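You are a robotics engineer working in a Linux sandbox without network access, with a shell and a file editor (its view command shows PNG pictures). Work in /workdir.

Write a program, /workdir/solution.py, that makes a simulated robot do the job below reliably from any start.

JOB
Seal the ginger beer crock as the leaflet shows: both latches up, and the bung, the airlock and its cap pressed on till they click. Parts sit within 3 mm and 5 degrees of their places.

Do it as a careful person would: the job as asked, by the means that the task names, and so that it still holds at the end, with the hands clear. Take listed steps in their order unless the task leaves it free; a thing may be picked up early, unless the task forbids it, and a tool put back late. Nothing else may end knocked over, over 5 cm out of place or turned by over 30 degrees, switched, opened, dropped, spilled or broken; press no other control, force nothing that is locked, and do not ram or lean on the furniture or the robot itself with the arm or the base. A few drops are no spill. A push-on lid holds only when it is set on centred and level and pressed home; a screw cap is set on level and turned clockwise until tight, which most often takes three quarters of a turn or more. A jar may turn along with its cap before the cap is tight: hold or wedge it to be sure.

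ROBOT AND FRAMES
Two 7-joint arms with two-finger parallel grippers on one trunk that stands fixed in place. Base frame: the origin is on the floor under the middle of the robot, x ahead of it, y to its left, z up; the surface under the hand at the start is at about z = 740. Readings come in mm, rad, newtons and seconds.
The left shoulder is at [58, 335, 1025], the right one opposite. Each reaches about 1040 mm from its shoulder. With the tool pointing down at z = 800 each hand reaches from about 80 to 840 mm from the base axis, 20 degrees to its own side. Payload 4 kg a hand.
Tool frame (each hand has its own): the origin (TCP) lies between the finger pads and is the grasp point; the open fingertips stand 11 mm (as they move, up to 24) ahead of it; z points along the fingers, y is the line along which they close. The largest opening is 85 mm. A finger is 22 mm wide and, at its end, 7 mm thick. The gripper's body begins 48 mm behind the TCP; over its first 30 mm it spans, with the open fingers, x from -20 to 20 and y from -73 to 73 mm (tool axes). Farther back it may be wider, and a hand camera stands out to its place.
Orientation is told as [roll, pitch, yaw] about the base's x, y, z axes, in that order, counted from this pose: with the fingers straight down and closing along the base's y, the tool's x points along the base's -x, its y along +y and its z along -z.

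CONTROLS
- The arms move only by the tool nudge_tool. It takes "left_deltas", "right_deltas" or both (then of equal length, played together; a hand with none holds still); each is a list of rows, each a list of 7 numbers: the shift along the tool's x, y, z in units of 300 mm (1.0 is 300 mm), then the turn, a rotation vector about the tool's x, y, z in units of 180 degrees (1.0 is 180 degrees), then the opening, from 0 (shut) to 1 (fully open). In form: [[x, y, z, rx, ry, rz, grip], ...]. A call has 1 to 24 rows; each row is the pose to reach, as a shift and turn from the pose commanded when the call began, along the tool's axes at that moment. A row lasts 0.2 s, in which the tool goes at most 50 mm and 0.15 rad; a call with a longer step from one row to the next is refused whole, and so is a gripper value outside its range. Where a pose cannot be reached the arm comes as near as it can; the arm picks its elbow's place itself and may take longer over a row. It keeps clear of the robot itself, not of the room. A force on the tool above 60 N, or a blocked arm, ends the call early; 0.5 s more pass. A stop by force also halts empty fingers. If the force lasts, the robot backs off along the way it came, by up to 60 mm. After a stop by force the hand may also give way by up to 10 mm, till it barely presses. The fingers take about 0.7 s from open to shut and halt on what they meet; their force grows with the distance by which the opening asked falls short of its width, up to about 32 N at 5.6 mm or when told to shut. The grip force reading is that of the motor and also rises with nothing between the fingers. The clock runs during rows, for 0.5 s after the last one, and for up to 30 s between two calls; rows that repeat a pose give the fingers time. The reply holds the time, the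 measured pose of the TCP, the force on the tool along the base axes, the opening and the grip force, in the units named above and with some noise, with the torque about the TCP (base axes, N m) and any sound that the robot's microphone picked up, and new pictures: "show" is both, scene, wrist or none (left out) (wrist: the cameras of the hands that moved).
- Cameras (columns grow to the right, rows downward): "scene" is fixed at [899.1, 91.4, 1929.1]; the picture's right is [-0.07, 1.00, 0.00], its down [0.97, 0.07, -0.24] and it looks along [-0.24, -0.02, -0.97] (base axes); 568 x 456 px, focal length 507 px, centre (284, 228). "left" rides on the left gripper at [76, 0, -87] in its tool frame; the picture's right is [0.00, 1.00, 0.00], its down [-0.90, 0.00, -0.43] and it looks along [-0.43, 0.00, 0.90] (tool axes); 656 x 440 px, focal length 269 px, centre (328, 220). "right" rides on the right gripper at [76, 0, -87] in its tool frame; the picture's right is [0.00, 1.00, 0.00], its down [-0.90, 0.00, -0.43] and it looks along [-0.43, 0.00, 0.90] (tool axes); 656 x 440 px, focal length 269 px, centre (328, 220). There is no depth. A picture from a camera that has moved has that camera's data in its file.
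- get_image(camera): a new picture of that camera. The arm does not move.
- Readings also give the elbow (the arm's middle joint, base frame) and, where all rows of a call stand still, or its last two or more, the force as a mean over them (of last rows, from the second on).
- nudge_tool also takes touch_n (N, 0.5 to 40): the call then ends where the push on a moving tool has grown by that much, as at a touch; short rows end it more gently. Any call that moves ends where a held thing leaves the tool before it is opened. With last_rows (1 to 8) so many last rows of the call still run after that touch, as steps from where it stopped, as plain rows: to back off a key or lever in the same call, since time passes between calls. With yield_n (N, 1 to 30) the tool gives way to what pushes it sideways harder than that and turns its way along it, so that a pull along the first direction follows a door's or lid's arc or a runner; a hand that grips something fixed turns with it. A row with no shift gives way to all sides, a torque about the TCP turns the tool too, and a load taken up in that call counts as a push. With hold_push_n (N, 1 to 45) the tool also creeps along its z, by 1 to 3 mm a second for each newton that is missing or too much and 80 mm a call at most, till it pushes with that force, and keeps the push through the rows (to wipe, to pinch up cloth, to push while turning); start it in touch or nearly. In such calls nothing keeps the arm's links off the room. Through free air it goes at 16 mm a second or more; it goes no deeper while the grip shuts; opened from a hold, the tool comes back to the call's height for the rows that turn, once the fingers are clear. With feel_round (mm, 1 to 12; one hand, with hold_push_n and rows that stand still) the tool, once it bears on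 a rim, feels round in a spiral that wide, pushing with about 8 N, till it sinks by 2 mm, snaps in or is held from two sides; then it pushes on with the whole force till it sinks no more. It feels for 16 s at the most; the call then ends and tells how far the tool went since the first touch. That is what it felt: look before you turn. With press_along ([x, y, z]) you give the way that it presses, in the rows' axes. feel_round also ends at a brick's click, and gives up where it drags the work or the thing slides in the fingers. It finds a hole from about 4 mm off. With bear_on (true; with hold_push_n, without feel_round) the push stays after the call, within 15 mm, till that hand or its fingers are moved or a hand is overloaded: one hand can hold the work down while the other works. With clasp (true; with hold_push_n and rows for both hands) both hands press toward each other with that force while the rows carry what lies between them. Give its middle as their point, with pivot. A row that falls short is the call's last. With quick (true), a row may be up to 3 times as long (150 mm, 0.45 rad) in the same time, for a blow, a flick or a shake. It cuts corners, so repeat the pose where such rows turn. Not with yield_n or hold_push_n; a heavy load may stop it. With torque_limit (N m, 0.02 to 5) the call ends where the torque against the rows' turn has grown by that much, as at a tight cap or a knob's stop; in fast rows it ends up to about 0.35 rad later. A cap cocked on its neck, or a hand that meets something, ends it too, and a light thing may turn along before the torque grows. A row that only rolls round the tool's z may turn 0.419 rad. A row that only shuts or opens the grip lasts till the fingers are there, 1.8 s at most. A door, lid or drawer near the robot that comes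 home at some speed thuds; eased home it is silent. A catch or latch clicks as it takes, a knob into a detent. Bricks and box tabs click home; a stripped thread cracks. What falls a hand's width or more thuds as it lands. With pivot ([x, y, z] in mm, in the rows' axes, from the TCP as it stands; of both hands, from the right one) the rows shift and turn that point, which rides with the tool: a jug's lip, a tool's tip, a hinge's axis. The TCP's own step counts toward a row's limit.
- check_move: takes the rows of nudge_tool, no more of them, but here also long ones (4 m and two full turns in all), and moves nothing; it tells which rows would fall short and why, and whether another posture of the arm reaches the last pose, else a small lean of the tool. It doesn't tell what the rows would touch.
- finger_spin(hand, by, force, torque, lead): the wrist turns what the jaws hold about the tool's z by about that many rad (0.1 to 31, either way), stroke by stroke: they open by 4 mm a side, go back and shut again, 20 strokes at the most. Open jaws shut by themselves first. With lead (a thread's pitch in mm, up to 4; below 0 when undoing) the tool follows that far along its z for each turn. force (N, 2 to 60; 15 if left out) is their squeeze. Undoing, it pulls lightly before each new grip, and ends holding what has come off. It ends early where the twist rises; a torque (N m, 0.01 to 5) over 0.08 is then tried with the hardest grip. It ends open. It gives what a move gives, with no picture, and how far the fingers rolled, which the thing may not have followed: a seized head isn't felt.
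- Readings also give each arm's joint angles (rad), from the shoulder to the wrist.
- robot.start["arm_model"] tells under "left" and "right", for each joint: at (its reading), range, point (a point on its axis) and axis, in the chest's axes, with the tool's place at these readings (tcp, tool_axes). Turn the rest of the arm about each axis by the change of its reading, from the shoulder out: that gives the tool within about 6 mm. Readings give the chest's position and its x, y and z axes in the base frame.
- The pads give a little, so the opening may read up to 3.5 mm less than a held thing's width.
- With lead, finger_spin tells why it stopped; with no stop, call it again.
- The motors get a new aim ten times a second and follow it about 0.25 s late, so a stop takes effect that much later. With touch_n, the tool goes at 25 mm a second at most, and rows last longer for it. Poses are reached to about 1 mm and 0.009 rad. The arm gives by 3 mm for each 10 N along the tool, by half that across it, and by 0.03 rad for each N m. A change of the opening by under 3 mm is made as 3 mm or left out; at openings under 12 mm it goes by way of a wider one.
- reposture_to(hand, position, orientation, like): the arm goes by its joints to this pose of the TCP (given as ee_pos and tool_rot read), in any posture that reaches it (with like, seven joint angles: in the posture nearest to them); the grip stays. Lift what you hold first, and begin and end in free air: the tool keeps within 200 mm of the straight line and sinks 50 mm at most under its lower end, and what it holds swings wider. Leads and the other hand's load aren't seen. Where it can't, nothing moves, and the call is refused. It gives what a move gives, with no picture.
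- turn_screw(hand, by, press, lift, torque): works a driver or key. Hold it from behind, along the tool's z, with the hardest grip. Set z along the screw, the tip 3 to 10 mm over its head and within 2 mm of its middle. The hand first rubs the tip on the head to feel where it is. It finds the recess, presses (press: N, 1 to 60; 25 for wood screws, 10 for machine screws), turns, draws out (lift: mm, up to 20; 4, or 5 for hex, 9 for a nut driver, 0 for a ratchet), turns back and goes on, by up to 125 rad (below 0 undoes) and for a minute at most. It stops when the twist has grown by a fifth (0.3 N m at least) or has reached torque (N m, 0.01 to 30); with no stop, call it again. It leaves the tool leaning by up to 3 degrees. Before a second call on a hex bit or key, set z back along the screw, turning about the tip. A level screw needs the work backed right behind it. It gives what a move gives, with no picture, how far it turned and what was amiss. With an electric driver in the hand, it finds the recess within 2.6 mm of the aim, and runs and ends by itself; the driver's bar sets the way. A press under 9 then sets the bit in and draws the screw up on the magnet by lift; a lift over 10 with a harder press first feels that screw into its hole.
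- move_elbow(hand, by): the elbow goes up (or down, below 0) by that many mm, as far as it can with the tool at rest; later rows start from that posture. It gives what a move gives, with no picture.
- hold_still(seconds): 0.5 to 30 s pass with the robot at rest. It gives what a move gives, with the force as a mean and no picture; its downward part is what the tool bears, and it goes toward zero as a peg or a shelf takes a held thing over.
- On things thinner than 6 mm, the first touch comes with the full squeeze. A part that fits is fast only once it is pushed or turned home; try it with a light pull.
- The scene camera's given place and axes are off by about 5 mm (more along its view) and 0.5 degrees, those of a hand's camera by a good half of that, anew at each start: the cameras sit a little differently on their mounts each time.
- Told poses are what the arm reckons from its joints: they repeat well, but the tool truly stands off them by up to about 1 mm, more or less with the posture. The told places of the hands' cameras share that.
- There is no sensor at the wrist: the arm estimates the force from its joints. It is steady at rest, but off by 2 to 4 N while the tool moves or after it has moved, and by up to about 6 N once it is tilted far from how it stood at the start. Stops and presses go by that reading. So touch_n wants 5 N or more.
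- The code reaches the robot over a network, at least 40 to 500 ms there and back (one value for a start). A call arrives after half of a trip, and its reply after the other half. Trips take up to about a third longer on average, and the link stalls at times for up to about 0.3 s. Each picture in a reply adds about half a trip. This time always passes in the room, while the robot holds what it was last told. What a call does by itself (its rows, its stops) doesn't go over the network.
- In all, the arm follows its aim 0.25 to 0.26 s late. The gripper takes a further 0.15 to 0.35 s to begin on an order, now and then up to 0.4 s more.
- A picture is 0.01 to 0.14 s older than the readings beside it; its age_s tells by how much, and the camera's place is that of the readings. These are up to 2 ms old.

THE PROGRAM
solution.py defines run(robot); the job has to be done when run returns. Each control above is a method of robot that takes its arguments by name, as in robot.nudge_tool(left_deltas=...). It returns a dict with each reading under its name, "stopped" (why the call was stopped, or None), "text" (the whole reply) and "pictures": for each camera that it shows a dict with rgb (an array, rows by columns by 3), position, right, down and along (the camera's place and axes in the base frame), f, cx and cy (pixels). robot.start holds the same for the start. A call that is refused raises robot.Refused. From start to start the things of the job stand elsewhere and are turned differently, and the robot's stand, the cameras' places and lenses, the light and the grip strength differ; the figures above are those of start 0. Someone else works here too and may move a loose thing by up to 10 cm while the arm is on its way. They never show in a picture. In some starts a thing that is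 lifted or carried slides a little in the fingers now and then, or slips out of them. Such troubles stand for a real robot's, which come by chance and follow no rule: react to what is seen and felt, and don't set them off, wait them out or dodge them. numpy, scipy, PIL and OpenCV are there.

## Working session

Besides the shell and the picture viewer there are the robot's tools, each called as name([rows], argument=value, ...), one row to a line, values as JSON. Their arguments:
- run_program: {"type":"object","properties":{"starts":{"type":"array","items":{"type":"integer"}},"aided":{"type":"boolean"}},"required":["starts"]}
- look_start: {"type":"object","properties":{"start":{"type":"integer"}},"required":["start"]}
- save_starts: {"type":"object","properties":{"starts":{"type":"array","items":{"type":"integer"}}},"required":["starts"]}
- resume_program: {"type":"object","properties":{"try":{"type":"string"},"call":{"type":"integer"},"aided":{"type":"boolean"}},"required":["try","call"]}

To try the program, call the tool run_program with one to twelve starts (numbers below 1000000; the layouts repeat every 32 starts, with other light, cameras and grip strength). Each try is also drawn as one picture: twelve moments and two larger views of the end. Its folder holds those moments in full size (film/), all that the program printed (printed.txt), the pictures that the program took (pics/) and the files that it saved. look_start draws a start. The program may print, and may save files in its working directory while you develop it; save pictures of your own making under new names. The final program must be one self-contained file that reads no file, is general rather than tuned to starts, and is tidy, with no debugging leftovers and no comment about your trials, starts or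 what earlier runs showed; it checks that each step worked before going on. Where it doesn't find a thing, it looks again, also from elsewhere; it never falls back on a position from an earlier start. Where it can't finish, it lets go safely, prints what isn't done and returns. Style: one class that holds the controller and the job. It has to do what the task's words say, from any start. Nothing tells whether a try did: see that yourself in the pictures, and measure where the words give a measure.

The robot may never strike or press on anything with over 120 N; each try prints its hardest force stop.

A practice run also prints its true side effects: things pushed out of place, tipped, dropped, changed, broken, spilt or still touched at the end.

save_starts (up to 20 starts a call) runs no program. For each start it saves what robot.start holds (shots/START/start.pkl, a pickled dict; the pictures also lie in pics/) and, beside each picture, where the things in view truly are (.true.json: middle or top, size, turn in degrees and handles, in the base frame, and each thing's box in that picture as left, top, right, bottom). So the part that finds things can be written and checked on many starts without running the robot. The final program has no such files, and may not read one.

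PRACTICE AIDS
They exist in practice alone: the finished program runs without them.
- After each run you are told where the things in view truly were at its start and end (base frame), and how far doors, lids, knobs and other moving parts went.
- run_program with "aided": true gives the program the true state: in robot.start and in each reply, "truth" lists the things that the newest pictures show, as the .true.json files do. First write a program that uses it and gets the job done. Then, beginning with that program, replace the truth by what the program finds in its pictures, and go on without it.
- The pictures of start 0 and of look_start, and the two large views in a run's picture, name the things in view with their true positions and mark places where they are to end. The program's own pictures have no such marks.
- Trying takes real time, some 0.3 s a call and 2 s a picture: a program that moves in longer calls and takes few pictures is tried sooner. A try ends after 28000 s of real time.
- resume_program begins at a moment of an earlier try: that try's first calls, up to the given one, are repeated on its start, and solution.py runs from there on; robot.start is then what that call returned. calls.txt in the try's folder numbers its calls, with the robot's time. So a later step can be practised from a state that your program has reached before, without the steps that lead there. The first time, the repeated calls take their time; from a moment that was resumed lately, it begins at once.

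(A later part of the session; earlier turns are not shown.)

```bash
cd /workdir && wc -l src/* && cat src/a_head* && cat src/c_ctl*
```

```text
  162 src/a_head.py
  252 src/b_kin.py
   98 src/c_ctl.py
  203 src/d_vis.py
  187 src/d_vis2.py
  158 src/e_track.py
  309 src/f_job.py
 1369 total
"""Seal the ginger beer crock: ring, lid, both latches, bung, airlock, float, cap.

Lengths are in mm and angles in rad. A pose is a 4x4 matrix in the base frame. The pose of a
round part has its origin in the middle of the part's foot and its z along the part's axis.
"""
import itertools
import warnings
from types import SimpleNamespace as Record

import cv2
import numpy as np
from numpy.linalg import inv, norm
from scipy.optimize import least_squares
from scipy.sparse.csgraph import dijkstra
from scipy.spatial.transform import Rotation

HANDS = ("left", "right")
TABLE = 740.0
UP = np.array([0.0, 0.0, 1.0])
DOWN = np.diag([-1.0, 1.0, -1.0, 1.0])
CAMERA = np.array([76.0, 0.0, -87.0])
CAMERA_PITCH = 0.445
FULL_OPEN = 85.0

# Each round thing is a stack of tubes: (radius, bore, from height, to height).
STACKS = {
    "crock": [(86.0, 71.2, 0.0, 104.0), (86.0, 81.0, 104.0, 117.7)],
    "ring": [(79.5, 72.0, 0.0, 8.0)],
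    "lid": [(79.5, 0.0, 0.0, 10.0), (21.0, 0.0, 10.0, 34.0)],
    "bung": [(11.5, 0.0, 0.0, 14.0), (16.0, 0.0, 14.0, 28.0)],
    "airlock": [(5.0, 0.0, 0.0, 22.0), (17.5, 0.0, 22.0, 72.0)],
    "float": [(11.5, 0.0, 0.0, 37.0)],
    "cap": [(21.0, 0.0, 0.0, 15.0)],
}

# The circles that show on each: (radius, height, facing). One that faces up (1) or down (-1)
# shows only against what lies behind it; one with 0 is a change of colour.
CIRCLES = {
    "crock": [(86.0, 117.4, 1), (71.2, 74.0, 0)],
    "ring": [(79.5, 8.0, 1), (79.5, 0.0, -1), (72.0, 8.0, -1), (72.0, 0.0, 1)],
    "lid": [(79.5, 9.3, 0), (21.0, 33.3, 1), (21.0, 10.0, 0)],
    "bung": [(15.7, 28.0, 1), (5.0, 28.0, 0), (16.0, 14.0, -1), (11.3, 0.0, -1)],
    "airlock": [(17.5, 72.0, 1), (17.5, 22.0, -1), (5.0, 0.0, -1), (17.6, 47.0, 0)],
    "float": [(11.5, 36.5, 1), (11.5, 0.0, -1)],
    "cap": [(21.0, 14.5, 1), (21.0, 0.0, -1)],
}

# Colours against the table's, as (log red/green, log blue/green, log brightness): mean and spread.
COLOURS = {
    "crock": ((0.26, -0.21, -0.6), (0.11, 0.11, 0.4)),
    "ring": ((0.66, -0.33, -0.42), (0.17, 0.13, 0.35)),
    "lid": ((0.01, -0.09, 0.48), (0.07, 0.07, 0.22)),
    "block": ((0.2, -0.33, -0.15), (0.08, 0.09, 0.3)),
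    "bung": ((-0.04, 0.05, -0.55), (0.08, 0.08, 0.25)),
    "airlock": ((-0.07, 0.05, 0.27), (0.06, 0.05, 0.16)),
    "float": ((0.0, -0.02, 0.45), (0.07, 0.06, 0.25)),
    "cap": ((1.08, -0.1, -0.62), (0.22, 0.12, 0.4)),
    "table": ((0.0, 0.0, 0.0), (0.04, 0.04, 0.4)),
    "leaflet": ((0.0, -0.02, 0.5), (0.08, 0.08, 0.27)),
}

# How each part is fitted. seat: the height of its foot over the crock's when it is in place; depth:
# how far it is lowered after it first meets what takes it; width, middle: the width and height at
# which it is held; floor: the height on it that the fingertips stay above; squeeze: the opening
# asked; rim: for a part that is dropped in, the height that the fingertips can't pass.
PARTS = {
    "ring": Record(seat=104, depth=12, width=8, middle=4, floor=1, squeeze=0, rim=118),
    "lid": Record(seat=112, depth=6, width=42, middle=26, floor=14, squeeze=0, rim=None),
    "bung": Record(seat=132, depth=14, width=32, middle=23, floor=16, squeeze=0, rim=None),
    "airlock": Record(seat=138, depth=22, width=35, middle=47, floor=25, squeeze=0, rim=None),
    "float": Record(seat=166, depth=22, width=23, middle=33, floor=24, squeeze=20, rim=210),
    "cap": Record(seat=198, depth=12, width=42, middle=9, floor=3, squeeze=0, rim=None),
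}
SMALL = ("bung", "airlock", "float", "cap")
STEPS = ("ring", "lid", "first latch", "second latch", "bung", "airlock", "float", "cap")
SNAPPING = ("bung", "airlock", "cap")
RING_WALL = 75.7
HOVER = 60.0
SURE = 0.42
BLOCK = np.array([200.0, 60.0, 29.0])
REST = np.array([170.0, 18.0, 12.0])
BOXES = {"block": [BLOCK], "rest": [REST, REST[[1, 0, 2]]]}
BOARD = Record(width=422.0, length=303.0, lean=0.52)
LATCHES = ("first latch", "second latch")
LATCH = Record(radius=90.5, height=85.0, tab=48.0, open=np.radians(100))


def turn(axis, angle):
    """Poses turned about x, y or z (axis 0, 1 or 2)."""
    angle = np.asarray(angle, float)
    pose = np.zeros(angle.shape + (4, 4)) + np.eye(4)
    i, j = (axis + 1) % 3, (axis + 2) % 3
    pose[..., i, i] = pose[..., j, j] = np.cos(angle)
    pose[..., j, i] = np.sin(angle)
    pose[..., i, j] = -np.sin(angle)
    return pose


def shift(x=0.0, y=0.0, z=0.0):
    """Poses shifted along x, y and z."""
    step = np.stack(np.broadcast_arrays(x, y, z), -1)
    pose = np.zeros(step.shape[:-1] + (4, 4)) + np.eye(4)
    pose[..., :3, 3] = step
    return pose


def pose_of(position, rotation_vector=(0.0, 0.0, 0.0)):
    pose = shift(*position)
    pose[:3, :3] = Rotation.from_rotvec(rotation_vector).as_matrix()
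    return pose


def step_of(pose):
    """The shift and the rotation vector of a pose."""
    return pose[:3, 3], Rotation.from_matrix(pose[:3, :3]).as_rotvec()


def apply(pose, points):
    return points @ pose[..., :3, :3].swapaxes(-1, -2) + pose[..., None, :3, 3]


def unit(vectors):
    return vectors / np.maximum(norm(vectors, axis=-1, keepdims=True), 1e-9)


def round_angles(count):
    return np.arange(count) * 2 * np.pi / count


def hinge(values):
    return np.maximum(values, 0.0)


def fingertip(opening):
    """How far the fingertips stand ahead of the TCP."""
    return np.sqrt(57.15 ** 2 - (opening / 2 - 6) ** 2) - 33.15


class CrockSealer:
    """Plans and runs the arms, finds the things in the pictures and does the job."""

    def __init__(self, robot):
        self.robot = robot
        self.state = robot.start
        self.arms = {hand: self.read_arm(hand) for hand in HANDS}
        self.opening = {hand: min(self.width(hand), FULL_OPEN) for hand in HANDS}
        self.aim = {hand: self.tool(hand) for hand in HANDS}
        self.held = dict.fromkeys(HANDS)
        self.mount = {camera: np.zeros(6) for camera in HANDS + ("scene",)}
        self.calibrated = set()
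        self.things = {}
        self.seated = []
        self.fallen = set()
        self.latches = {}
        self.surveyed = False
        self.heard = ""
        self.parked = {}
        self.random = np.random.default_rng(0)
        balls = np.vstack([self.body(hand, self.joints(hand)) for hand in HANDS])
        self.free_y = [min((balls[:, 1] - balls[:, 3]).min(), -425.0),
                       max((balls[:, 1] + balls[:, 3]).max(), 425.0)]

    # ------------------------------------------------------------------ moving

    @staticmethod
    def other(hand):
        return HANDS[hand == "left"]

    def joints(self, hand):
        return np.array(self.state[hand + "_joint angles"], float)

    def width(self, hand):
        return self.state[hand + "_gripper_width"]

    def tool(self, hand):
        rotation = Rotation.from_euler("xyz", self.state[hand + "_tool_rot"])
        return pose_of(self.state[hand + "_ee_pos"], rotation.as_rotvec()) @ DOWN

    def note(self, reply):
        """Take in a reply; gives why the call was stopped, if it was."""
        self.state = reply
        self.heard += " ".join(line for line in reply["text"].splitlines() if "heard" in line)
        return reply["stopped"]

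    def glide(self, hand, *tools, pace=40.0, **options):
        """Move the tool along straight lines, by at most pace mm a row."""
        path = [self.aim[hand]]
        for tool in tools:
            origin = path[-1]
            offset, rotation = step_of(inv(origin) @ tool)
            rows = int(max(norm(offset) / pace, norm(rotation) / 0.14)) + 1
            path += [origin @ pose_of(offset * i / rows, rotation * i / rows) for i in range(1, rows + 1)]
        for first in range(1, len(path), 24):
            stopped = self.play(hand, path[first:first + 24], **options)
            if stopped:
                return stopped
        return None

    def play(self, hand, tools, **options):
        """One call of the arm, with a row for each tool pose; gives why it was stopped, if it was."""
        steps = [step_of(inv(self.aim[hand]) @ tool) for tool in tools]
        rows = [[*(offset / 300).tolist(), *(rotation / np.pi).tolist(), self.opening[hand] / FULL_OPEN]
                for offset, rotation in steps]
        stopped = self.note(self.robot.nudge_tool(**{hand + "_deltas": rows}, **options))
        self.aim[hand] = self.tool(hand) if stopped or "hold_push_n" in options else tools[-1]
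        return stopped

    def stay(self, hand, rows, **options):
        return self.play(hand, [self.aim[hand]] * rows, **options)

    def set_opening(self, hand, opening):
        self.opening[hand] = float(min(opening, FULL_OPEN))
        self.stay(hand, 2)

    def swing(self, hand, goal, tool=None):
        """One straight move of the joints, in halves where it is long or the tool's way is curved."""
        start = self.joints(hand)
        tools = self.frames(self.arms[hand], np.linspace(start, goal, 9))[:, 7]
        way, change = tools[:, :3, 3], np.abs(goal - start).max()
        direct = (norm(way - np.linspace(way[0], way[-1], 9), axis=1).max() < 110
                  and way[:, 2].min() > way[[0, -1], 2].min() - 25 and change < 1.6)
        if direct:
            tool = tools[-1] if tool is None else tool
            with warnings.catch_warnings():
                warnings.simplefilter("ignore")
                angles = Rotation.from_matrix((tool @ DOWN)[:3, :3]).as_euler("xyz")
            try:
                stopped = self.note(self.robot.reposture_to(
                    hand=hand, position=tool[:3, 3].tolist(), orientation=angles.tolist(), like=goal.tolist()))
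                self.aim[hand] = self.tool(hand) if stopped else tool
            except self.robot.Refused as refusal:
                stopped = str(refusal) if change < 0.25 else None
                direct = False
            if stopped:
                raise InterruptedError(stopped)
        if not direct:
            self.swing(hand, (start + goal) / 2)
            self.swing(hand, goal, tool)

    def travel(self, plan):
        """Bring a hand to the first pose of a plan."""
        hand = plan.hand
        self.park(self.other(hand))
        *corners, goal = self.route(hand, self.polish(hand, plan.angles, plan.tools[0]))
        for corner in corners:
            self.swing(hand, corner)
        self.swing(hand, goal, plan.tools[0])

    def park(self, hand):
        if hand in self.parked and np.abs(self.joints(hand) - self.parked[hand]).max() > 0.1:
            for corner in self.route(hand, self.parked[hand]):
                self.swing(hand, corner)

    def lookout(self, hand, heading, lean):
        """A plan that holds the hand high up in front of its shoulder, leaning toward a heading."""
        arm = self.arms[hand]
        wrists = shift(np.array([340, 370, 400]), arm.side * 280, 1420)
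        tools = wrists @ turn(2, heading) @ turn(1, -lean) @ shift(z=-arm.lengths[2]) @ turn(2, np.pi) @ DOWN
        return self.choose(hand, tools[:, None], np.array([0, 2, 4]))
```

```bash
cd /workdir && cat src/f_job*
```

```text
    # ------------------------------------------------------------------ handling parts

    @staticmethod
    def expect(stopped):
        if stopped:
            raise InterruptedError(stopped)

    def gripping(self, hand, name):
        part = PARTS[name]
        return max(part.squeeze + 1.2, 0.6 * part.width) < self.width(hand)

    @staticmethod
    def grips(name, leans, lying):
        """Tool poses in a part's frame that hold it across its axis and lean from it by these angles."""
        part, sine, cosine = PARTS[name], np.abs(np.sin(leans)), np.cos(leans)
        if name == "ring":
            walls = shift(0, np.array([1, -1, 1, -1]) * RING_WALL, part.floor + np.array([0, 0, 2, 2]))
            return (walls[:, None] @ turn(1, leans) @ DOWN @ shift(z=-fingertip(part.width))).reshape(-1, 4, 4)
        height = np.maximum(part.middle, part.floor + 11 * sine + 7 * cosine)
        depth = np.minimum(12, (height - part.floor - 11 * sine) / np.maximum(cosine, 0.01))
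        if lying:
            depth = np.minimum(depth, (part.width / 2 - 3.5 - 11 * np.abs(cosine)) / np.maximum(sine, 0.01))
        return shift(z=height) @ turn(1, leans) @ DOWN @ shift(z=depth - fingertip(part.width))

    @staticmethod
    def approaches(grasps):
        """For tool poses at a grasp: the poses high above it, just behind it, at it and lifted."""
        hover = grasps @ shift(z=-HOVER)
        return np.stack([shift(z=80) @ hover, hover, grasps, shift(z=110) @ grasps], -3)

    def releases(self, name, grips):
        """For grips on an upright part: the tool poses at which it is let go in its place."""
        part, crock = PARTS[name], shift(*self.things["crock"][:3, 3])
        if not part.rim:
            return crock @ shift(z=part.seat) @ grips
        tips = (grips @ shift(z=fingertip(part.width)))[..., :3, 3]
        lowest = tips[..., 2] - 11 * np.abs(grips[..., 2, 0])
        if name == "ring":
            # Its far side is dipped into the mouth first.
            wall = turn(2, np.arctan2(tips[..., 1], tips[..., 0])) @ shift(RING_WALL)
            grips = wall @ turn(1, -0.06) @ inv(wall) @ grips
        return crock @ shift(z=np.maximum(part.rim + 2 - lowest, part.seat)) @ grips

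    def placings(self, name, grips):
        """For each grip and way round: the poses to look at a part's place, over it, in it and drawn back."""
        last, depth = self.releases(name, turn(2, round_angles(24)) @ grips[..., None, :, :]), PARTS[name].depth
        peek = shift(z=depth + 45) @ last @ shift(y=110 * (name == "lid"))
        return np.stack([peek, shift(z=depth + 6) @ last, last, last @ shift(z=-HOVER)], -3)

    def plan_pick(self, hand, name):
        """The best way for a hand to take a part so that it can then put it in its place."""
        pose, opening = self.things[name], PARTS[name].width + 22
        lying = abs(pose[2, 2]) < 0.7
        leans = np.radians([0, 10, 20, 32] if not lying else [32, 45, 58, 72, 82, 90])
        leans = np.union1d(leans, -leans)
        grips = self.grips(name, leans, lying)
        spun = turn(2, round_angles(2 if lying else 24)) @ grips[:, None]
        tools = self.approaches(pose @ spun)
        taking, first = self.rate(hand, tools, opening, skip=(name,))
        placing, second = self.rate(hand, self.placings(name, grips), opening, skip=(name,))
        awkward = 4 * (np.abs(leans) - 0.9) ** 2 if lying else 8 * np.abs(leans)
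        awkward = np.resize(awkward, len(grips)) + 0.5 * (name == "ring") * (grips[:, 2, 3] - grips[:, 2, 3].min())
        costs = (taking + awkward[:, None] + self.effort(self.joints(hand), first)
                 + (placing[:, None] + self.effort(first[:, :, None], second[:, None])).min(-1))
        best = np.unravel_index(costs.argmin(), costs.shape)
        if np.isfinite(costs[best]):
            return Record(hand=hand, cost=costs[best], tools=tools[best], angles=first[best],
                          grip=spun[best], opening=opening)
        return None

    def plan_fetch(self, hand, name):
        """The best way for a hand to take a part by any grip, only to lay it down elsewhere."""
        pose, length = self.things[name], STACKS[name][-1][3]
        lying = abs(pose[2, 2]) < 0.7
        leans = np.radians(np.arange(30, 151, 15) if lying else np.arange(0, 61, 15))
        across = turn(2, round_angles(2 if lying else 24))[:, None] @ self.grips(name, np.append(leans, -leans), lying)
        options = [(across, PARTS[name].width + 22, 0)]
        if lying and name == "airlock":
            ends = turn(2, round_angles(36))[:, None] @ turn(0, np.array([1, -1]) * np.pi / 2) @ DOWN
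            options.append((shift(z=length / 2) @ ends @ shift(z=8 - fingertip(length)), FULL_OPEN, 3))
        plans = []
        for grips, opening, cost in options:
            plan = self.choose(hand, self.approaches(pose @ grips), cost + 5 * (1 + (pose @ grips)[..., 2, 2]),
                               opening, skip=(name,))
            if plan:
                plans.append(Record(**vars(plan), grip=grips[plan.index], opening=opening))
        return self.cheapest(plans)

    def pick(self, name, plan):
        """Take a part and lift it."""
        hand = plan.hand
        self.set_opening(hand, plan.opening)
        self.travel(plan)
        for step in (1, 2):
            axis = self.things[name][:3, 2]
            self.locate([name], self.look(hand))
            if axis @ self.things[name][:3, 2] < 0:
                raise InterruptedError(f"the {name} lies the other way round")
            tools = self.approaches(self.things[name] @ plan.grip)
            if step == 1:
                self.expect(self.glide(hand, tools[1]))
        self.expect(self.glide(hand, tools[2] @ shift(z=-35)) or self.glide(hand, tools[2], pace=5, touch_n=12))
        self.set_opening(hand, PARTS[name].squeeze)
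        if not self.gripping(hand, name):
            self.set_opening(hand, plan.opening)
            raise InterruptedError(f"the fingers missed the {name}")
        pose = inv(self.tool(hand)) @ self.things.pop(name)
        self.held[hand] = Record(name=name, pose=shift(y=(inv(plan.grip) - pose)[1, 3]) @ pose)
        self.expect(self.glide(hand, shift(z=25) @ self.aim[hand], pace=8) or self.glide(hand, tools[3], pace=25))
        self.check_hold(hand, self.look(hand))

    def over_crock(self, hand, rise):
        """The tool pose, nearest to the present one, that is so far over where the part is let go."""
        held = self.held[hand]
        part = self.aim[hand] @ held.pose
        righting = Rotation.align_vectors([UP], [part[:3, 2]])[0].as_rotvec()
        grip = pose_of(np.zeros(3), righting) @ shift(*-part[:3, 3]) @ self.aim[hand]
        return shift(z=rise) @ self.releases(held.name, grip)

    def push(self, hand, force, rows=6, **options):
        """Press straight down with a force."""
        down = (self.tool(hand)[:3, :3].T @ -UP).tolist()
        return self.stay(hand, rows, hold_push_n=force, press_along=down, **options)

    def press(self, hand):
        """Press harder and harder until the part snaps in, then ease off."""
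        force = 0
        while "snap" not in self.heard and force < 36:
            force = max(force + 7, 15)
            self.expect(self.push(hand, force, rows=8))
        self.push(hand, 2, rows=10)

    def let_go(self, hand):
        """Open the fingers and draw the hand back."""
        held, self.held[hand] = self.held[hand], None
        self.things[held.name] = self.tool(hand) @ held.pose
        self.set_opening(hand, self.width(hand) + 12)
        self.expect(self.glide(hand, self.aim[hand] @ shift(z=-HOVER), pace=15))

    def set_down(self, hand):
        """Lay the held part on a free spot of the table that is easy to reach."""
        held = self.held[hand]
        spots = self.table_grid(60.0, TABLE)[3:-5, 5:-5].reshape(-1, 3)
        room = np.min(self.distances(spots + 20 * UP, self.solids()), 0) - STACKS[held.name][-1][0]
        costs = norm(spots[:, :2] - [500, self.arms[hand].side * 280], axis=1) / 60 + hinge(150 - room) / 10
        best = np.argsort(np.where(room > 50, costs, np.inf))[:6]
        ways = self.ways_to_rest(held.name)[0]
        poses = shift(*spots[best].T)[:, None, None] @ ways[:, None] @ turn(2, round_angles(24))
        tools = poses @ inv(held.pose)
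        toward = unit(self.arms[hand].shoulder[:2] - spots[best, :2])
        costs = (costs[best, None, None] + 5 * (1 + tools[..., 2, 2])
                 - 2 * (poses[..., :2, 2] * toward[:, None, None]).sum(-1))
        plan = self.choose(hand, np.stack([shift(z=130) @ tools, tools, tools @ shift(z=-HOVER)], -3), costs,
                           min(self.width(hand) + 12, FULL_OPEN))
        if not plan:
            raise InterruptedError(f"no room to lay the {held.name} down")
        self.travel(plan)
        self.check_hold(hand, self.look(hand))
        self.expect(self.glide(hand, shift(z=25) @ plan.tools[1], pace=25))
        self.glide(hand, shift(z=-5) @ plan.tools[1], pace=3, touch_n=6)
        self.push(hand, 2)
        self.let_go(hand)
        self.things[held.name] = poses[plan.index]
        self.locate([held.name], self.look(hand))

    def place(self, hand):
        """Put the held part in its place on the crock."""
        name = self.held[hand].name
        part = PARTS[name]
        plan = self.choose(hand, self.placings(name, inv(self.held[hand].pose)), opening=part.width + 12)
        if not plan:
            self.set_down(hand)
            raise InterruptedError(f"the {name} can't be put in as it was held")
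        self.travel(plan)
        for step in range(2):
            view = self.look(hand)
            self.check_hold(hand, view)
            if step == 0 or name != "lid":
                self.locate_crock(view)
            if step == 0:
                self.expect(self.glide(hand, self.over_crock(hand, part.depth + 30)))
            self.expect(self.glide(hand, self.over_crock(hand, part.depth + 6), pace=15))
        self.heard = ""
        release = self.over_crock(hand, 0)
        self.glide(hand, shift(z=0 if part.rim else -6) @ release, pace=3, touch_n=7)
        if (self.tool(hand) - release)[2, 3] > part.depth - 2.5:
            self.push(hand, 8, feel_round=5)
        if name in SNAPPING:
            self.press(hand)
        self.let_go(hand)
        self.confirm(name, hand)

    def confirm(self, name, hand):
        """See that a part sits in its place."""
        self.set_opening(hand, FULL_OPEN)
        view = self.look(hand)
        pose = self.things[name] = self.things["crock"] @ shift(z=PARTS[name].seat)
        found = self.agree(name, [pose], [view], 2.5)
        if found.score < SURE * 0.7 or name in SNAPPING and "snap" not in self.heard:
            raise InterruptedError(f"the {name} doesn't sit right")
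        self.seated.append(name)

    def prepare_hand(self, planner):
        """The better hand's plan, made anew if that hand's camera has first to be calibrated."""
        plan = self.cheapest(map(planner, HANDS))
        if plan and plan.hand not in self.calibrated:
            self.calibrate(plan.hand)
            return planner(plan.hand)
        return plan

    def fit_part(self, name):
        hand = next((hand for hand, held in self.held.items() if held), None)
        if not hand:
            plan = self.prepare_hand(lambda hand: self.plan_pick(hand, name))
            if not plan:
                plan = self.prepare_hand(lambda hand: self.plan_fetch(hand, name))
                if plan:
                    self.pick(name, plan)
                    self.set_down(plan.hand)
                    plan = self.prepare_hand(lambda hand: self.plan_pick(hand, name))
            if not plan:
                raise InterruptedError(f"the {name} is out of reach")
            hand = plan.hand
            self.pick(name, plan)
        self.place(hand)

    # ------------------------------------------------------------------ latches

    def latch_path(self, name, first, last, side, roll):
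        """Tool poses that carry a latch's tab up till it is shut.

        The tool leans outward by the first angle, in the end by the last, and along the hinge by side.
        """
        angles = np.linspace(self.latches[name], np.radians(3), 17)
        leans = np.linspace(first, last, 17, axis=-1)
        tabs = self.latch_pose(name, angles) @ shift(z=LATCH.tab) @ turn(1, leans - angles)
        return tabs @ (turn(0, side) @ turn(2, roll))[..., None, :, :] @ DOWN @ shift(z=8 - fingertip(26))

    def plan_latch(self, hand, name):
        ways = np.radians([(first, first + change, side, roll) for first in range(-36, 37, 12) for change in (-12, 0, 12)
                           for side in (-16, -8, 0, 8, 16) for roll in (0, 180)])
        path = self.latch_path(name, *ways.T)
        tools = np.concatenate([self.approaches(path[:, 0])[:, :3], path[:, 4::4], path[:, -1:] @ shift(z=-HOVER)], 1)
        costs = ways ** 2 @ [4, 4, 100, 0] + 2 * (hand not in self.calibrated)
        plan = self.choose(hand, tools, costs, 48, skip=(name,))
        if plan:
            plan.way = ways[plan.index]
        return plan

    def latch_angle(self, name, view):
        angles = np.radians(np.arange(0, 106, 5))
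        found = self.agree(name, self.latch_pose(name, angles), [view], 2)
        return angles[found.index]

    def close_latch(self, name):
        plan = self.prepare_hand(lambda hand: self.plan_latch(hand, name))
        if not plan:
            raise InterruptedError(f"the {name} is out of reach")
        hand = plan.hand
        self.set_opening(hand, 48)
        self.travel(plan)
        for step in (1, 2):
            view = self.look(hand)
            self.locate(["lid", "crock", name] if step == 1 else [name, "lid", "crock"], view)
            path = self.latch_path(name, *plan.way)
            self.expect(self.glide(hand, path[0] @ shift(z=-HOVER if step == 1 else -25)))
        self.expect(self.glide(hand, path[0], pace=5, touch_n=12))
        self.set_opening(hand, 23.5)
        self.heard = ""
        self.glide(hand, *path[1:])
        self.set_opening(hand, 44)
        self.expect(self.glide(hand, self.aim[hand] @ shift(z=-HOVER), pace=15))
        self.latches[name] = self.latch_angle(name, self.look(hand))
        if "click" not in self.heard:
            raise InterruptedError(f"the {name} hasn't clicked")
        self.latches[name] = 0.0

    # ------------------------------------------------------------------ the job

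    def recover(self):
        """Get clear of the work, see what is still in the hands and look at everything again."""
        for hand, held in self.held.items():
            if held and not self.gripping(hand, held.name):
                self.fallen.add(held.name)
                self.held[hand] = None
            if self.tool(hand)[2, 3] < TABLE + 270:
                self.glide(hand, shift(z=60) @ self.aim[hand], pace=20)
        self.survey()

    def do(self, step):
        """Do a step, and after any trouble look again and retry it."""
        for attempt in range(4):
            try:
                if attempt or not self.things:
                    self.recover()
                return self.close_latch(step) if step in LATCHES else self.fit_part(step)
            except InterruptedError as trouble:
                print(f"{step}: {trouble}")
        raise RuntimeError(f"the {step} couldn't be done")

    def run(self):
        for step in STEPS:
            self.do(step)
        for hand in HANDS:
            self.park(hand)


def run(robot):
    CrockSealer(robot).run()
```

```bash
cd /workdir && cat src/d_vis.py src/d_vis2.py
```

```text
    # ------------------------------------------------------------------ pictures

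    def look(self, camera):
        return self.prepare(camera, self.robot.get_image(camera=camera)["pictures"][camera])

    def prepare(self, camera, picture):
        """A view: the camera, colours against the table's, edge directions and what the robot hides."""
        axes = Rotation.from_matrix(np.transpose([picture[key] for key in ("right", "down", "along")]))
        logs = np.log(cv2.GaussianBlur(np.asarray(picture["rgb"], np.float32), (0, 0), 0.8) + 10)
        view = Record(camera=camera, told=pose_of(picture["position"], axes.as_rotvec()), f=picture["f"],
                      centre=np.array([picture["cx"], picture["cy"]]) - 0.5, logs=logs)
        view.carried = {held.name: self.tool(hand) @ held.pose for hand, held in self.held.items() if held}
        view.free = self.unhidden(view)

        across, down = (cv2.Sobel(logs, -1, *order, scale=1 / 8) for order in ((1, 0), (0, 1)))
        energy = (across ** 2 + down ** 2).sum(-1)
        energy += 5 * np.median(energy) + 0.025 ** 2
        view.edges = np.dstack([(across ** 2 - down ** 2).sum(-1) / energy, 2 * (across * down).sum(-1) / energy])
        view.edges *= view.free[..., None]

        view.colour = logs @ np.float32([[1, 0, 1 / 3], [-1, -1, 1 / 3], [0, 1, 1 / 3]])
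        spots = self.project(view, self.table_grid(15.0, TABLE)[8:-8, 8:-8].reshape(-1, 3))
        table = self.sample(view.colour, spots[self.sample(view.free, spots) > 0.9])
        if len(table) < 30:
            table = view.colour[view.free > 0]
        greyness = norm(table[:, :2] - np.median(table[:, :2], 0), axis=1)
        view.colour -= np.median(table[greyness <= np.median(greyness)], 0)
        return view

    def unhidden(self, view):
        """One where the view is clear of the robot, else zero."""
        free = np.ones(view.logs.shape[:2], np.float32)
        for hand in HANDS:
            if hand == view.camera:
                half, tip = self.width(hand) / 2, fingertip(self.width(hand))
                finger = [(11.5, half, half + 9, tip + 1), (11.5, half, half + 9, tip - 38)]
                links = [(12, half, half + 17, tip - 35), (21, 8 + half / 2, 70, tip - 78),
                         (19, half, half + 25, tip - 55)]
                palm = [(31, 0, 45, -66), (31, 0, 45, -80), (-30, 0, 45, -62)]
                for piece, side in itertools.product((finger, links, palm), (1, -1)):
                    corners = np.array([(sign * x, side * y, z) for x, *ys, z in piece for y in ys for sign in (1, -1)])
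                    spots = self.project(view, apply(self.tool(hand), corners))
                    cv2.fillConvexPoly(free, cv2.convexHull(spots.round().astype(np.int32)), 0)
                balls = self.link_balls(self.frames(self.arms[hand], self.joints(hand)))[:3]
            else:
                frames = self.frames(self.arms[hand], self.joints(hand))
                balls = np.vstack([self.link_balls(frames), self.carry(frames[7], self.hand_balls(self.width(hand)))])
            depths = apply(inv(view.told), balls[:, :3])[:, 2]
            for spot, radius, depth in zip(self.project(view, balls[:, :3]), balls[:, 3], depths):
                if depth > 2 * radius:
                    cv2.circle(free, spot.round().astype(int).tolist(), int(1.25 * view.f * radius / depth), 0, -1)
        free[:2] = free[-2:] = free[:, :2] = free[:, -2:] = 0
        return cv2.erode(free, np.ones((3, 3)))

    def eye(self, view):
        return view.told @ pose_of(*self.mount[view.camera].reshape(2, 3))

    def project(self, view, points):
        to_camera = inv(self.eye(view))
        local = points @ to_camera[:3, :3].T + to_camera[:3, 3]
        return (view.centre + view.f * local[..., :2] / np.maximum(local[..., 2:], 1.0)).clip(-9000, 9000)

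    @staticmethod
    def sample(image, spots):
        """Values of an image at pixel places; zero outside it."""
        count = spots[..., 0].size
        flat = np.resize(spots.astype(np.float32), (count // 1024 + 1, 1024, 2))
        values = cv2.remap(image, flat, None, cv2.INTER_LINEAR).reshape((-1,) + image.shape[2:])
        return values[:count].reshape(spots.shape[:-1] + image.shape[2:])

    @staticmethod
    def table_grid(pitch, height):
        """Points over all of the table that the arms can reach."""
        return np.stack(np.meshgrid(np.arange(200, 1130, pitch), np.arange(-720, 721, pitch), height,
                                    indexing="ij"), -1)[:, :, 0]

    @staticmethod
    def likeness(name, colours):
        mean, spread = np.float32(COLOURS[name])
        return np.exp(-0.25 * (((colours - mean) / spread) ** 2).sum(-1))

    @staticmethod
    def blocked(points, eye, solids):
        """Which points the solids hide from an eye."""
        hidden = np.zeros(len(points), bool)
        for pose, half, bore in solids:
            start = apply(inv(pose), points)
            ray = apply(inv(pose), eye[None]) - start + 1e-9
            flat = slice(0 if bore is None else -1, None)
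            cuts = (np.multiply.outer([[-1], [1]], half[flat] - 0.8) - start[:, flat]) / ray[:, flat]
            enter, leave = hinge(cuts.min(0).max(1)), np.minimum(cuts.max(0).min(1), 1)
            inside = enter < leave
            if bore is not None:
                start, ray = start[:, :2], ray[:, :2]
                nearest = np.clip(-(start * ray).sum(1) / (ray ** 2).sum(1), enter, leave)
                radii = norm(start + np.array([nearest, enter, leave])[..., None] * ray, axis=-1)
                inside &= (radii[0] < half[0] - 0.8) & (radii.max(0) > bore + 0.8 * (bore > 0))
            hidden |= inside
        return hidden

    @staticmethod
    def contour(name, eye):
        """Points on a thing's edges and the steps between them, for an eye in the thing's frame."""
        points, steps, lines = [], [], []
        if name in CIRCLES:
            for radius, height, facing in CIRCLES[name]:
                angles = round_angles(int(radius) + 16)
                outward = np.stack([np.cos(angles), np.sin(angles), 0 * angles], 1)
                rim = radius * outward + height * UP
                shows = ((eye - rim) * outward).sum(1) * facing * (eye[2] - height) <= 0
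                points.append(rim[shows])
                steps.append(np.cross(UP, outward[shows]) * radius * angles[1])
            for radius, _, low, high in STACKS[name]:
                if norm(eye[:2]) > radius:
                    for side in (1, -1):
                        angle = np.arctan2(eye[1], eye[0]) + side * np.arccos(radius / norm(eye[:2]))
                        lines.append([(radius * np.cos(angle), radius * np.sin(angle), z) for z in (low, high)])
        elif name in LATCHES:
            corners = [(0, -13, 12), (0, -13, 60), (0, 13, 60), (0, 13, 12)]
            lines = zip(corners, corners[1:])
        else:
            corners = np.array([(-1, -1, 0), (1, -1, 0), (1, 1, 0), (-1, 1, 0), (-1, -1, 0)]) / 2
            if name in BOXES:
                faces = [(corners + UP) * size for size in BOXES[name]]
            else:
                faces = [apply(turn(0, np.pi / 2 - BOARD.lean), (corners + [0, 0.5, 0]) * [BOARD.width, BOARD.length, 0])]
            lines = [line for face in faces for line in zip(face, face[1:])]
        for a, b in lines:
            step = np.subtract(b, a)
            count = int(np.sqrt(norm(step)) * 1.6) + 1
            points.append(a + np.outer(np.arange(count) + 0.5, step / count))
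            steps.append(np.tile(step / count, (count, 1)))
        return np.vstack(points), np.vstack(steps)

    def outline(self, name, pose, view):
        """The edges of a thing that a view should show: points, normals and lengths in the picture."""
        eye = self.eye(view)[:3, 3]
        points, steps = self.contour(name, apply(inv(pose), eye[None])[0])
        points, steps = apply(pose, points), steps @ pose[:3, :3].T
        spots = self.project(view, points)
        along = self.project(view, points + steps / 2) - self.project(view, points - steps / 2)
        solids = self.solids(skip=(name,)) + [
            solid for other, carried in view.carried.items() if other != name for solid in self.shape(other, carried)]
        own = self.blocked(points, eye, self.shape(name, pose) if name in CIRCLES else [])
        shown = ~own & ~self.blocked(points, eye, solids) & (self.sample(view.free, spots) > 0.9)
        return Record(points=points[shown], normals=unit(along[shown]) @ [[0, -1], [1, 0]],
                      lengths=norm(along[shown], axis=1), share=shown.sum() / max((~own).sum(), 1))

    def match(self, name, poses, view, offsets):
        """How well the view's edges bear out each pose, shifted by each offset: from 0 to 1."""
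        scores, shares = [], []
        for pose in poses:
            outline = self.outline(name, pose, view)
            x, y = outline.normals.T
            wanted = np.stack([x * x - y * y, 2 * x * y], 1) * outline.lengths[:, None]
            found = self.sample(view.edges, self.project(view, outline.points + offsets[:, None]))
            scores.append(np.einsum("opc,pc->o", found, wanted) / (outline.lengths.sum() + 15))
            shares.append(outline.share)
        return np.array(scores), np.array(shares)

    def trace(self, name, pose, view, reach):
        """Pair a thing's edge points with the sharpest edges within so many pixels of them."""
        outline = self.outline(name, pose, view)
        span = np.arange(-reach - 0.5, reach + 0.51, 0.25)
        spots = self.project(view, outline.points)[:, None] + span[:, None] * outline.normals[:, None]
        profile = self.sample(view.logs, spots)
        slope = norm(profile[:, 4:] - profile[:, :-4], axis=-1)
        peak = np.zeros(slope.shape, bool)
        peak[:, 1:-1] = (slope[:, 1:-1] >= slope[:, :-2]) & (slope[:, 1:-1] >= slope[:, 2:])
        best = (peak * np.sqrt(slope) * np.exp(-(span[2:-2] / reach) ** 2)).argmax(1)
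        rows = np.arange(len(best))
        sharpness = slope[rows, best] * peak[rows, best]
        weights = np.sqrt(np.minimum(outline.lengths / 4, 1)) * sharpness ** 2 / (sharpness ** 2 + 0.05 ** 2)
        return Record(view=view, points=apply(inv(pose), outline.points), spots=spots[rows, best + 2],
                      normals=outline.normals * weights[:, None])

    def misfit(self, traces, pose):
        """How far, in weighted pixels, the traced edges lie from those of a pose."""
        return np.concatenate([((self.project(trace.view, apply(pose, trace.points)) - trace.spots)
                                * trace.normals).sum(1) for trace in traces])

    def fit(self, poses, view, frame, slack):
        """The move of several things as one that fits them to a view's edges.

        slack: how far they may be expected to shift along and turn about the frame's axes.
        """
        slack = np.array(slack, float)
        free, values = np.flatnonzero(slack), np.zeros(np.count_nonzero(slack))

        def move(values):
            change = np.zeros(6)
            change[free] = values * slack[free]
            return frame @ pose_of(change[:3], change[3:]) @ inv(frame)

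        def residuals(values):
            return np.concatenate([values] + [self.misfit([traces[name]], move(values) @ pose)
                                              for name, pose in poses.items()])

        for reach in (3.0, 2.0, 1.5):
            traces = {name: self.trace(name, move(values) @ pose, view, reach) for name, pose in poses.items()}
            values = least_squares(residuals, values, loss="soft_l1", f_scale=0.5, max_nfev=8).x
        return move(values)

    # ------------------------------------------------------------------ finding things

    @staticmethod
    def flat_offsets(reach, pitch):
        """Shifts along x and y, on a grid."""
        steps = np.arange(-int(reach / pitch), int(reach / pitch) + 1) * pitch
        return np.array([(x, y, 0) for x in steps for y in steps if np.hypot(x, y) <= reach + pitch / 2])

    @staticmethod
    def swivels(name, pose, angles):
        """A pose turned about the upright through the thing's middle."""
        middle = (pose @ [0, 0, PARTS[name].middle if name in SMALL else 0, 1])[:3]
        return shift(*middle) @ turn(2, np.radians(angles)) @ shift(*-middle) @ pose

    def agree(self, name, poses, views, reach, plane=np.eye(3)):
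        """Of several poses, each shifted in a plane by up to reach, the one that the views bear out best."""
        poses = np.array(poses)
        totals, weights, seen = np.zeros((3, len(poses)))
        shifts = np.zeros((len(poses), 3))
        for view in views:
            if max(self.outline(name, pose, view).share for pose in poses[::len(poses) // 3 + 1]) < 0.12:
                continue
            pixel = norm(self.eye(view)[:3, 3] - poses[0, :3, 3]) / view.f
            offsets = self.flat_offsets(reach + 5 * (view.camera == "scene"), max(1.1 * pixel, reach / 12)) @ plane.T
            scores, shares = self.match(name, poses, view, offsets)
            weight = shares * min(2 / pixel, 2.5) ** 2
            totals += weight * scores.max(1)
            weights += weight
            seen += shares
            shifts += (weight * scores.max(1))[:, None] * offsets[scores.argmax(1)]
        scores = totals / (weights + 0.25) * np.minimum(seen / (0.3 if len(views) == 1 else 0.9), 1)
        best = scores.argmax()
        return Record(score=scores[best], index=best, pose=shift(*shifts[best] / max(totals[best], 1e-6)) @ poses[best])

    def colour_maps(self, name, views, grid):
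        """Over a level grid: how much the views look like a thing, like the table, and how many see it."""
        coarse = grid[1::3, 1::3]
        solids = self.solids(skip=(name,) if name in SMALL else set(self.things) - {"leaflet", "crock"} | {name})
        maps = np.zeros((3,) + grid.shape[:2])
        for view in views:
            spots = self.project(view, grid)
            hidden = self.blocked(coarse.reshape(-1, 3), self.eye(view)[:3, 3], solids).reshape(coarse.shape[:2])
            shown = cv2.erode(cv2.resize(np.float32(~hidden), grid.shape[1::-1]), np.ones((3, 3)))
            shown *= self.sample(view.free, spots)
            colours = self.sample(view.colour, spots)
            alike = self.likeness(name, colours)
            if name == "airlock":
                coded = (colours * shown[..., None] * 150 + 128).clip(0, 255).astype(np.uint8)
                contrast = colours - (cv2.medianBlur(coded, 31) - 128.0) / 150
                alike = np.tanh(hinge(contrast @ [-4, 4, 3])) * np.exp(-(norm(contrast[..., :2], axis=-1) / 0.3) ** 4)
            maps += shown * np.array([alike, self.likeness("table", colours), np.ones(shown.shape)])
        return maps

    @staticmethod
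    def table_top(likeness):
        """The inside of the largest patch of the table's colour, with all that stands in it."""
        patches = cv2.morphologyEx(np.uint8(likeness > 0.4), cv2.MORPH_OPEN, np.ones((7, 7)))
        borders = cv2.findContours(patches, cv2.RETR_EXTERNAL, cv2.CHAIN_APPROX_SIMPLE)[0]
        borders = [border for border in borders if cv2.contourArea(border) > 0.05 * patches.sum()]
        if borders:
            cv2.fillConvexPoly(patches, cv2.convexHull(np.vstack(borders)), 1)
        return cv2.erode(patches, np.ones((11, 11)))

    def blobs(self, name, views, height, region):
        """The places, best first, where the views have a patch of a thing's colour and size at a height."""
        pitch = 4.0
        grid = self.table_grid(pitch, height)
        alike, table, counts = self.colour_maps(name, views, grid)
        x, y = np.mgrid[-30:31, -30:31] * pitch
        outer = BLOCK[1] / 2 if name == "block" else max(tube[0] for tube in STACKS[name])
        inner = {"crock": 70, "ring": 71, "lid": 30}.get(name, -1)
        radii = [np.hypot(x, y)] if name != "block" else [
            np.maximum(np.abs(x * np.cos(yaw) + y * np.sin(yaw)) - (BLOCK[0] - BLOCK[1]) / 2,
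                       np.abs(y * np.cos(yaw) - x * np.sin(yaw))) for yaw in round_angles(24)[:12]]
        strength = np.zeros(alike.shape)
        for radius in radii:
            core, halo = (np.float64(mask) / mask.sum() for mask in (
                (radius > inner) & (radius <= outer), (radius > outer + 10) & (radius <= outer + 22)))
            means = [cv2.filter2D(alike, -1, mask) / (cv2.filter2D(counts, -1, mask) + 0.3) for mask in (core, halo)]
            strength = np.maximum(strength, means[0] - means[1])
        strength *= region(grid) * self.table_top(table / (counts + 0.1))
        places = []
        while len(places) < 5 and strength.max() > 0.05 + 0.3 * (places[0][1] if places else 0):
            peak = grid[np.unravel_index(strength.argmax(), strength.shape)]
            places.append((peak, strength.max()))
            strength[norm(grid - peak, axis=-1) < outer + 25] = 0
        return places

    def supports(self, name):
        """What a thing may rest on: (height, test whether points lie over it)."""
        def anywhere(_):
            return True

        def vacant(grid):
            foot = grid * [1, 1, 0] + (TABLE + 5) * UP
            return np.min(self.distances(foot, self.solids(skip=(name, "rest"))) + [np.full(grid.shape[:2], 99)], 0) > 10

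        def over_block(grid):
            return (np.abs(apply(inv(self.things["block"]), grid))[..., :2] < BLOCK[:2] / 2).all(-1)

        def over_lid(grid):
            return norm((grid - self.things["lid"][:3, 3])[..., :2], axis=-1) < 80

        if name in self.seated:
            return [(TABLE + PARTS[name].seat, anywhere)]
        supports = [(TABLE, vacant)]
        if name == "ring":
            supports.append((TABLE + REST[2], anywhere))
        if name in SMALL and "block" in self.things:
            supports.append((TABLE + BLOCK[2], over_block))
        if name in SMALL and name in self.fallen:
            supports.append((self.things["lid"][2, 3] + STACKS["lid"][0][3], over_lid))
        return supports

    def ways_to_rest(self, name):
        """The sets of poses in which a thing may rest on a level face, over the origin."""
        if name == "block":
            return [turn(2, round_angles(36)[:18])]
        ways = [] if name == "airlock" else [np.eye(4)[None]]
        if name == "airlock" or name in SMALL and name in self.fallen:
            lying = shift(z=STACKS[name][-1][0]) @ turn(1, np.pi / 2) @ shift(z=-PARTS[name].middle)
            ways.append(turn(2, round_angles(20)) @ lying)
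        return ways

    def find(self, name, views):
        """Search the views for a thing; gives the pose that fits best and its score."""
        top = {"block": BLOCK[2], "airlock": 17.5, "lid": 10, "crock": 110}.get(name) or STACKS[name][-1][3] - 4
        found = [Record(score=0.0, pose=None)]
        for height, region in self.supports(name):
            for (place, strength), ways in itertools.product(self.blobs(name, views, height + top, region),
                                                             self.ways_to_rest(name)):
                result = self.agree(name, shift(*place[:2], height) @ ways, views, 40 if name == "block" else 13)
                turns = np.arange(-12, 13, 3) if len(ways) > 1 else [0]
                result = self.agree(name, self.swivels(name, result.pose, turns), views, 8)
                result.score *= min(strength + 0.7, 1)
                found.append(result)
        if name == "airlock" and "block" in self.things:
            for hole in self.things["block"] @ shift(np.array([-75, 75]), 0, BLOCK[2] - 22):
                if all(norm((pose - hole)[:2, 3]) > 30 for pose in self.things.values()):
                    found.append(self.agree(name, [hole], views, 6))
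        found.sort(key=lambda result: -result.score)
        found[0].rest = [round(r.score, 2) for r in found[1:] if r.pose is not None and norm((r.pose - found[0].pose)[:3, 3]) > 50]
        return found[0]

    def find_leaflet(self, views):
        """The leaflet is the one large patch of white paper that is full of print."""
        maps = []
        for view in views:
            print_density = cv2.blur(norm(view.edges, axis=-1), (25, 25))
            paper = cv2.blur(self.likeness("leaflet", view.colour) * view.free, (15, 15))
            maps.append(np.float32((np.minimum(paper / 0.5, 1) * np.minimum(print_density / 0.3, 1) - 0.45) * view.free))
        face = np.array([(u, v, 0) for u in np.linspace(-0.43, 0.43, 6) * BOARD.width
                         for v in np.linspace(0.1, 0.9, 5) * BOARD.length])
        tilt = turn(0, np.pi / 2 - BOARD.lean)

        def best(places, yaws):
            scores = np.zeros((len(yaws), len(places)))
            for (i, yaw), (view, image) in itertools.product(enumerate(yaws), zip(views, maps)):
                board = turn(2, yaw) @ tilt
                facing = unit(self.eye(view)[:3, 3] - places - board[:3, 1] * BOARD.length / 2) @ board[:3, 2]
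                spots = self.project(view, places[:, None] + apply(board, face))
                scores[i] += self.sample(image, spots).mean(1) * np.clip(facing * 4, 0, 1)
            i, j = np.unravel_index(scores.argmax(), scores.shape)
            return places[j], yaws[i]

        place, yaw = best(self.table_grid(40.0, TABLE)[:, 4:-4].reshape(-1, 3), round_angles(24))
        place, yaw = best(place + self.flat_offsets(50, 10), yaw + np.radians(np.arange(-15, 16, 3)))
        result = Record(pose=shift(*place) @ turn(2, yaw))
        for turns, reach in ((np.arange(-26, 27, 1.0), 45), (np.arange(-3, 3.1, 0.5), 15)):
            result = self.agree("leaflet", self.swivels("leaflet", result.pose, turns), views, reach)
        return result

    def find_latches(self, views, reach):
        """Turn the crock's pose so that the latches' edges fit the views."""
        angles = {name: self.latches.get(name, LATCH.open) for name in LATCHES}
        crock, self.latches = self.things["crock"], {}
        for turns in (np.arange(0, 360, 4.0), np.arange(-4, 4.1, 0.5)):
            turns = turns[np.argsort(np.abs(np.angle(np.exp(1j * np.radians(turns)))), kind="stable")]
            scores = []
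            for pose in self.swivels("crock", crock, turns):
                self.things["crock"] = pose
                scores.append(sum(self.agree(name, [self.latch_pose(name, angle)], views, reach).score
                                  for name, angle in angles.items()))
            crock = self.swivels("crock", crock, turns[np.argmax(np.round(scores, 6))])
        self.things["crock"], self.latches = crock, angles
        return max(scores) / 2
```

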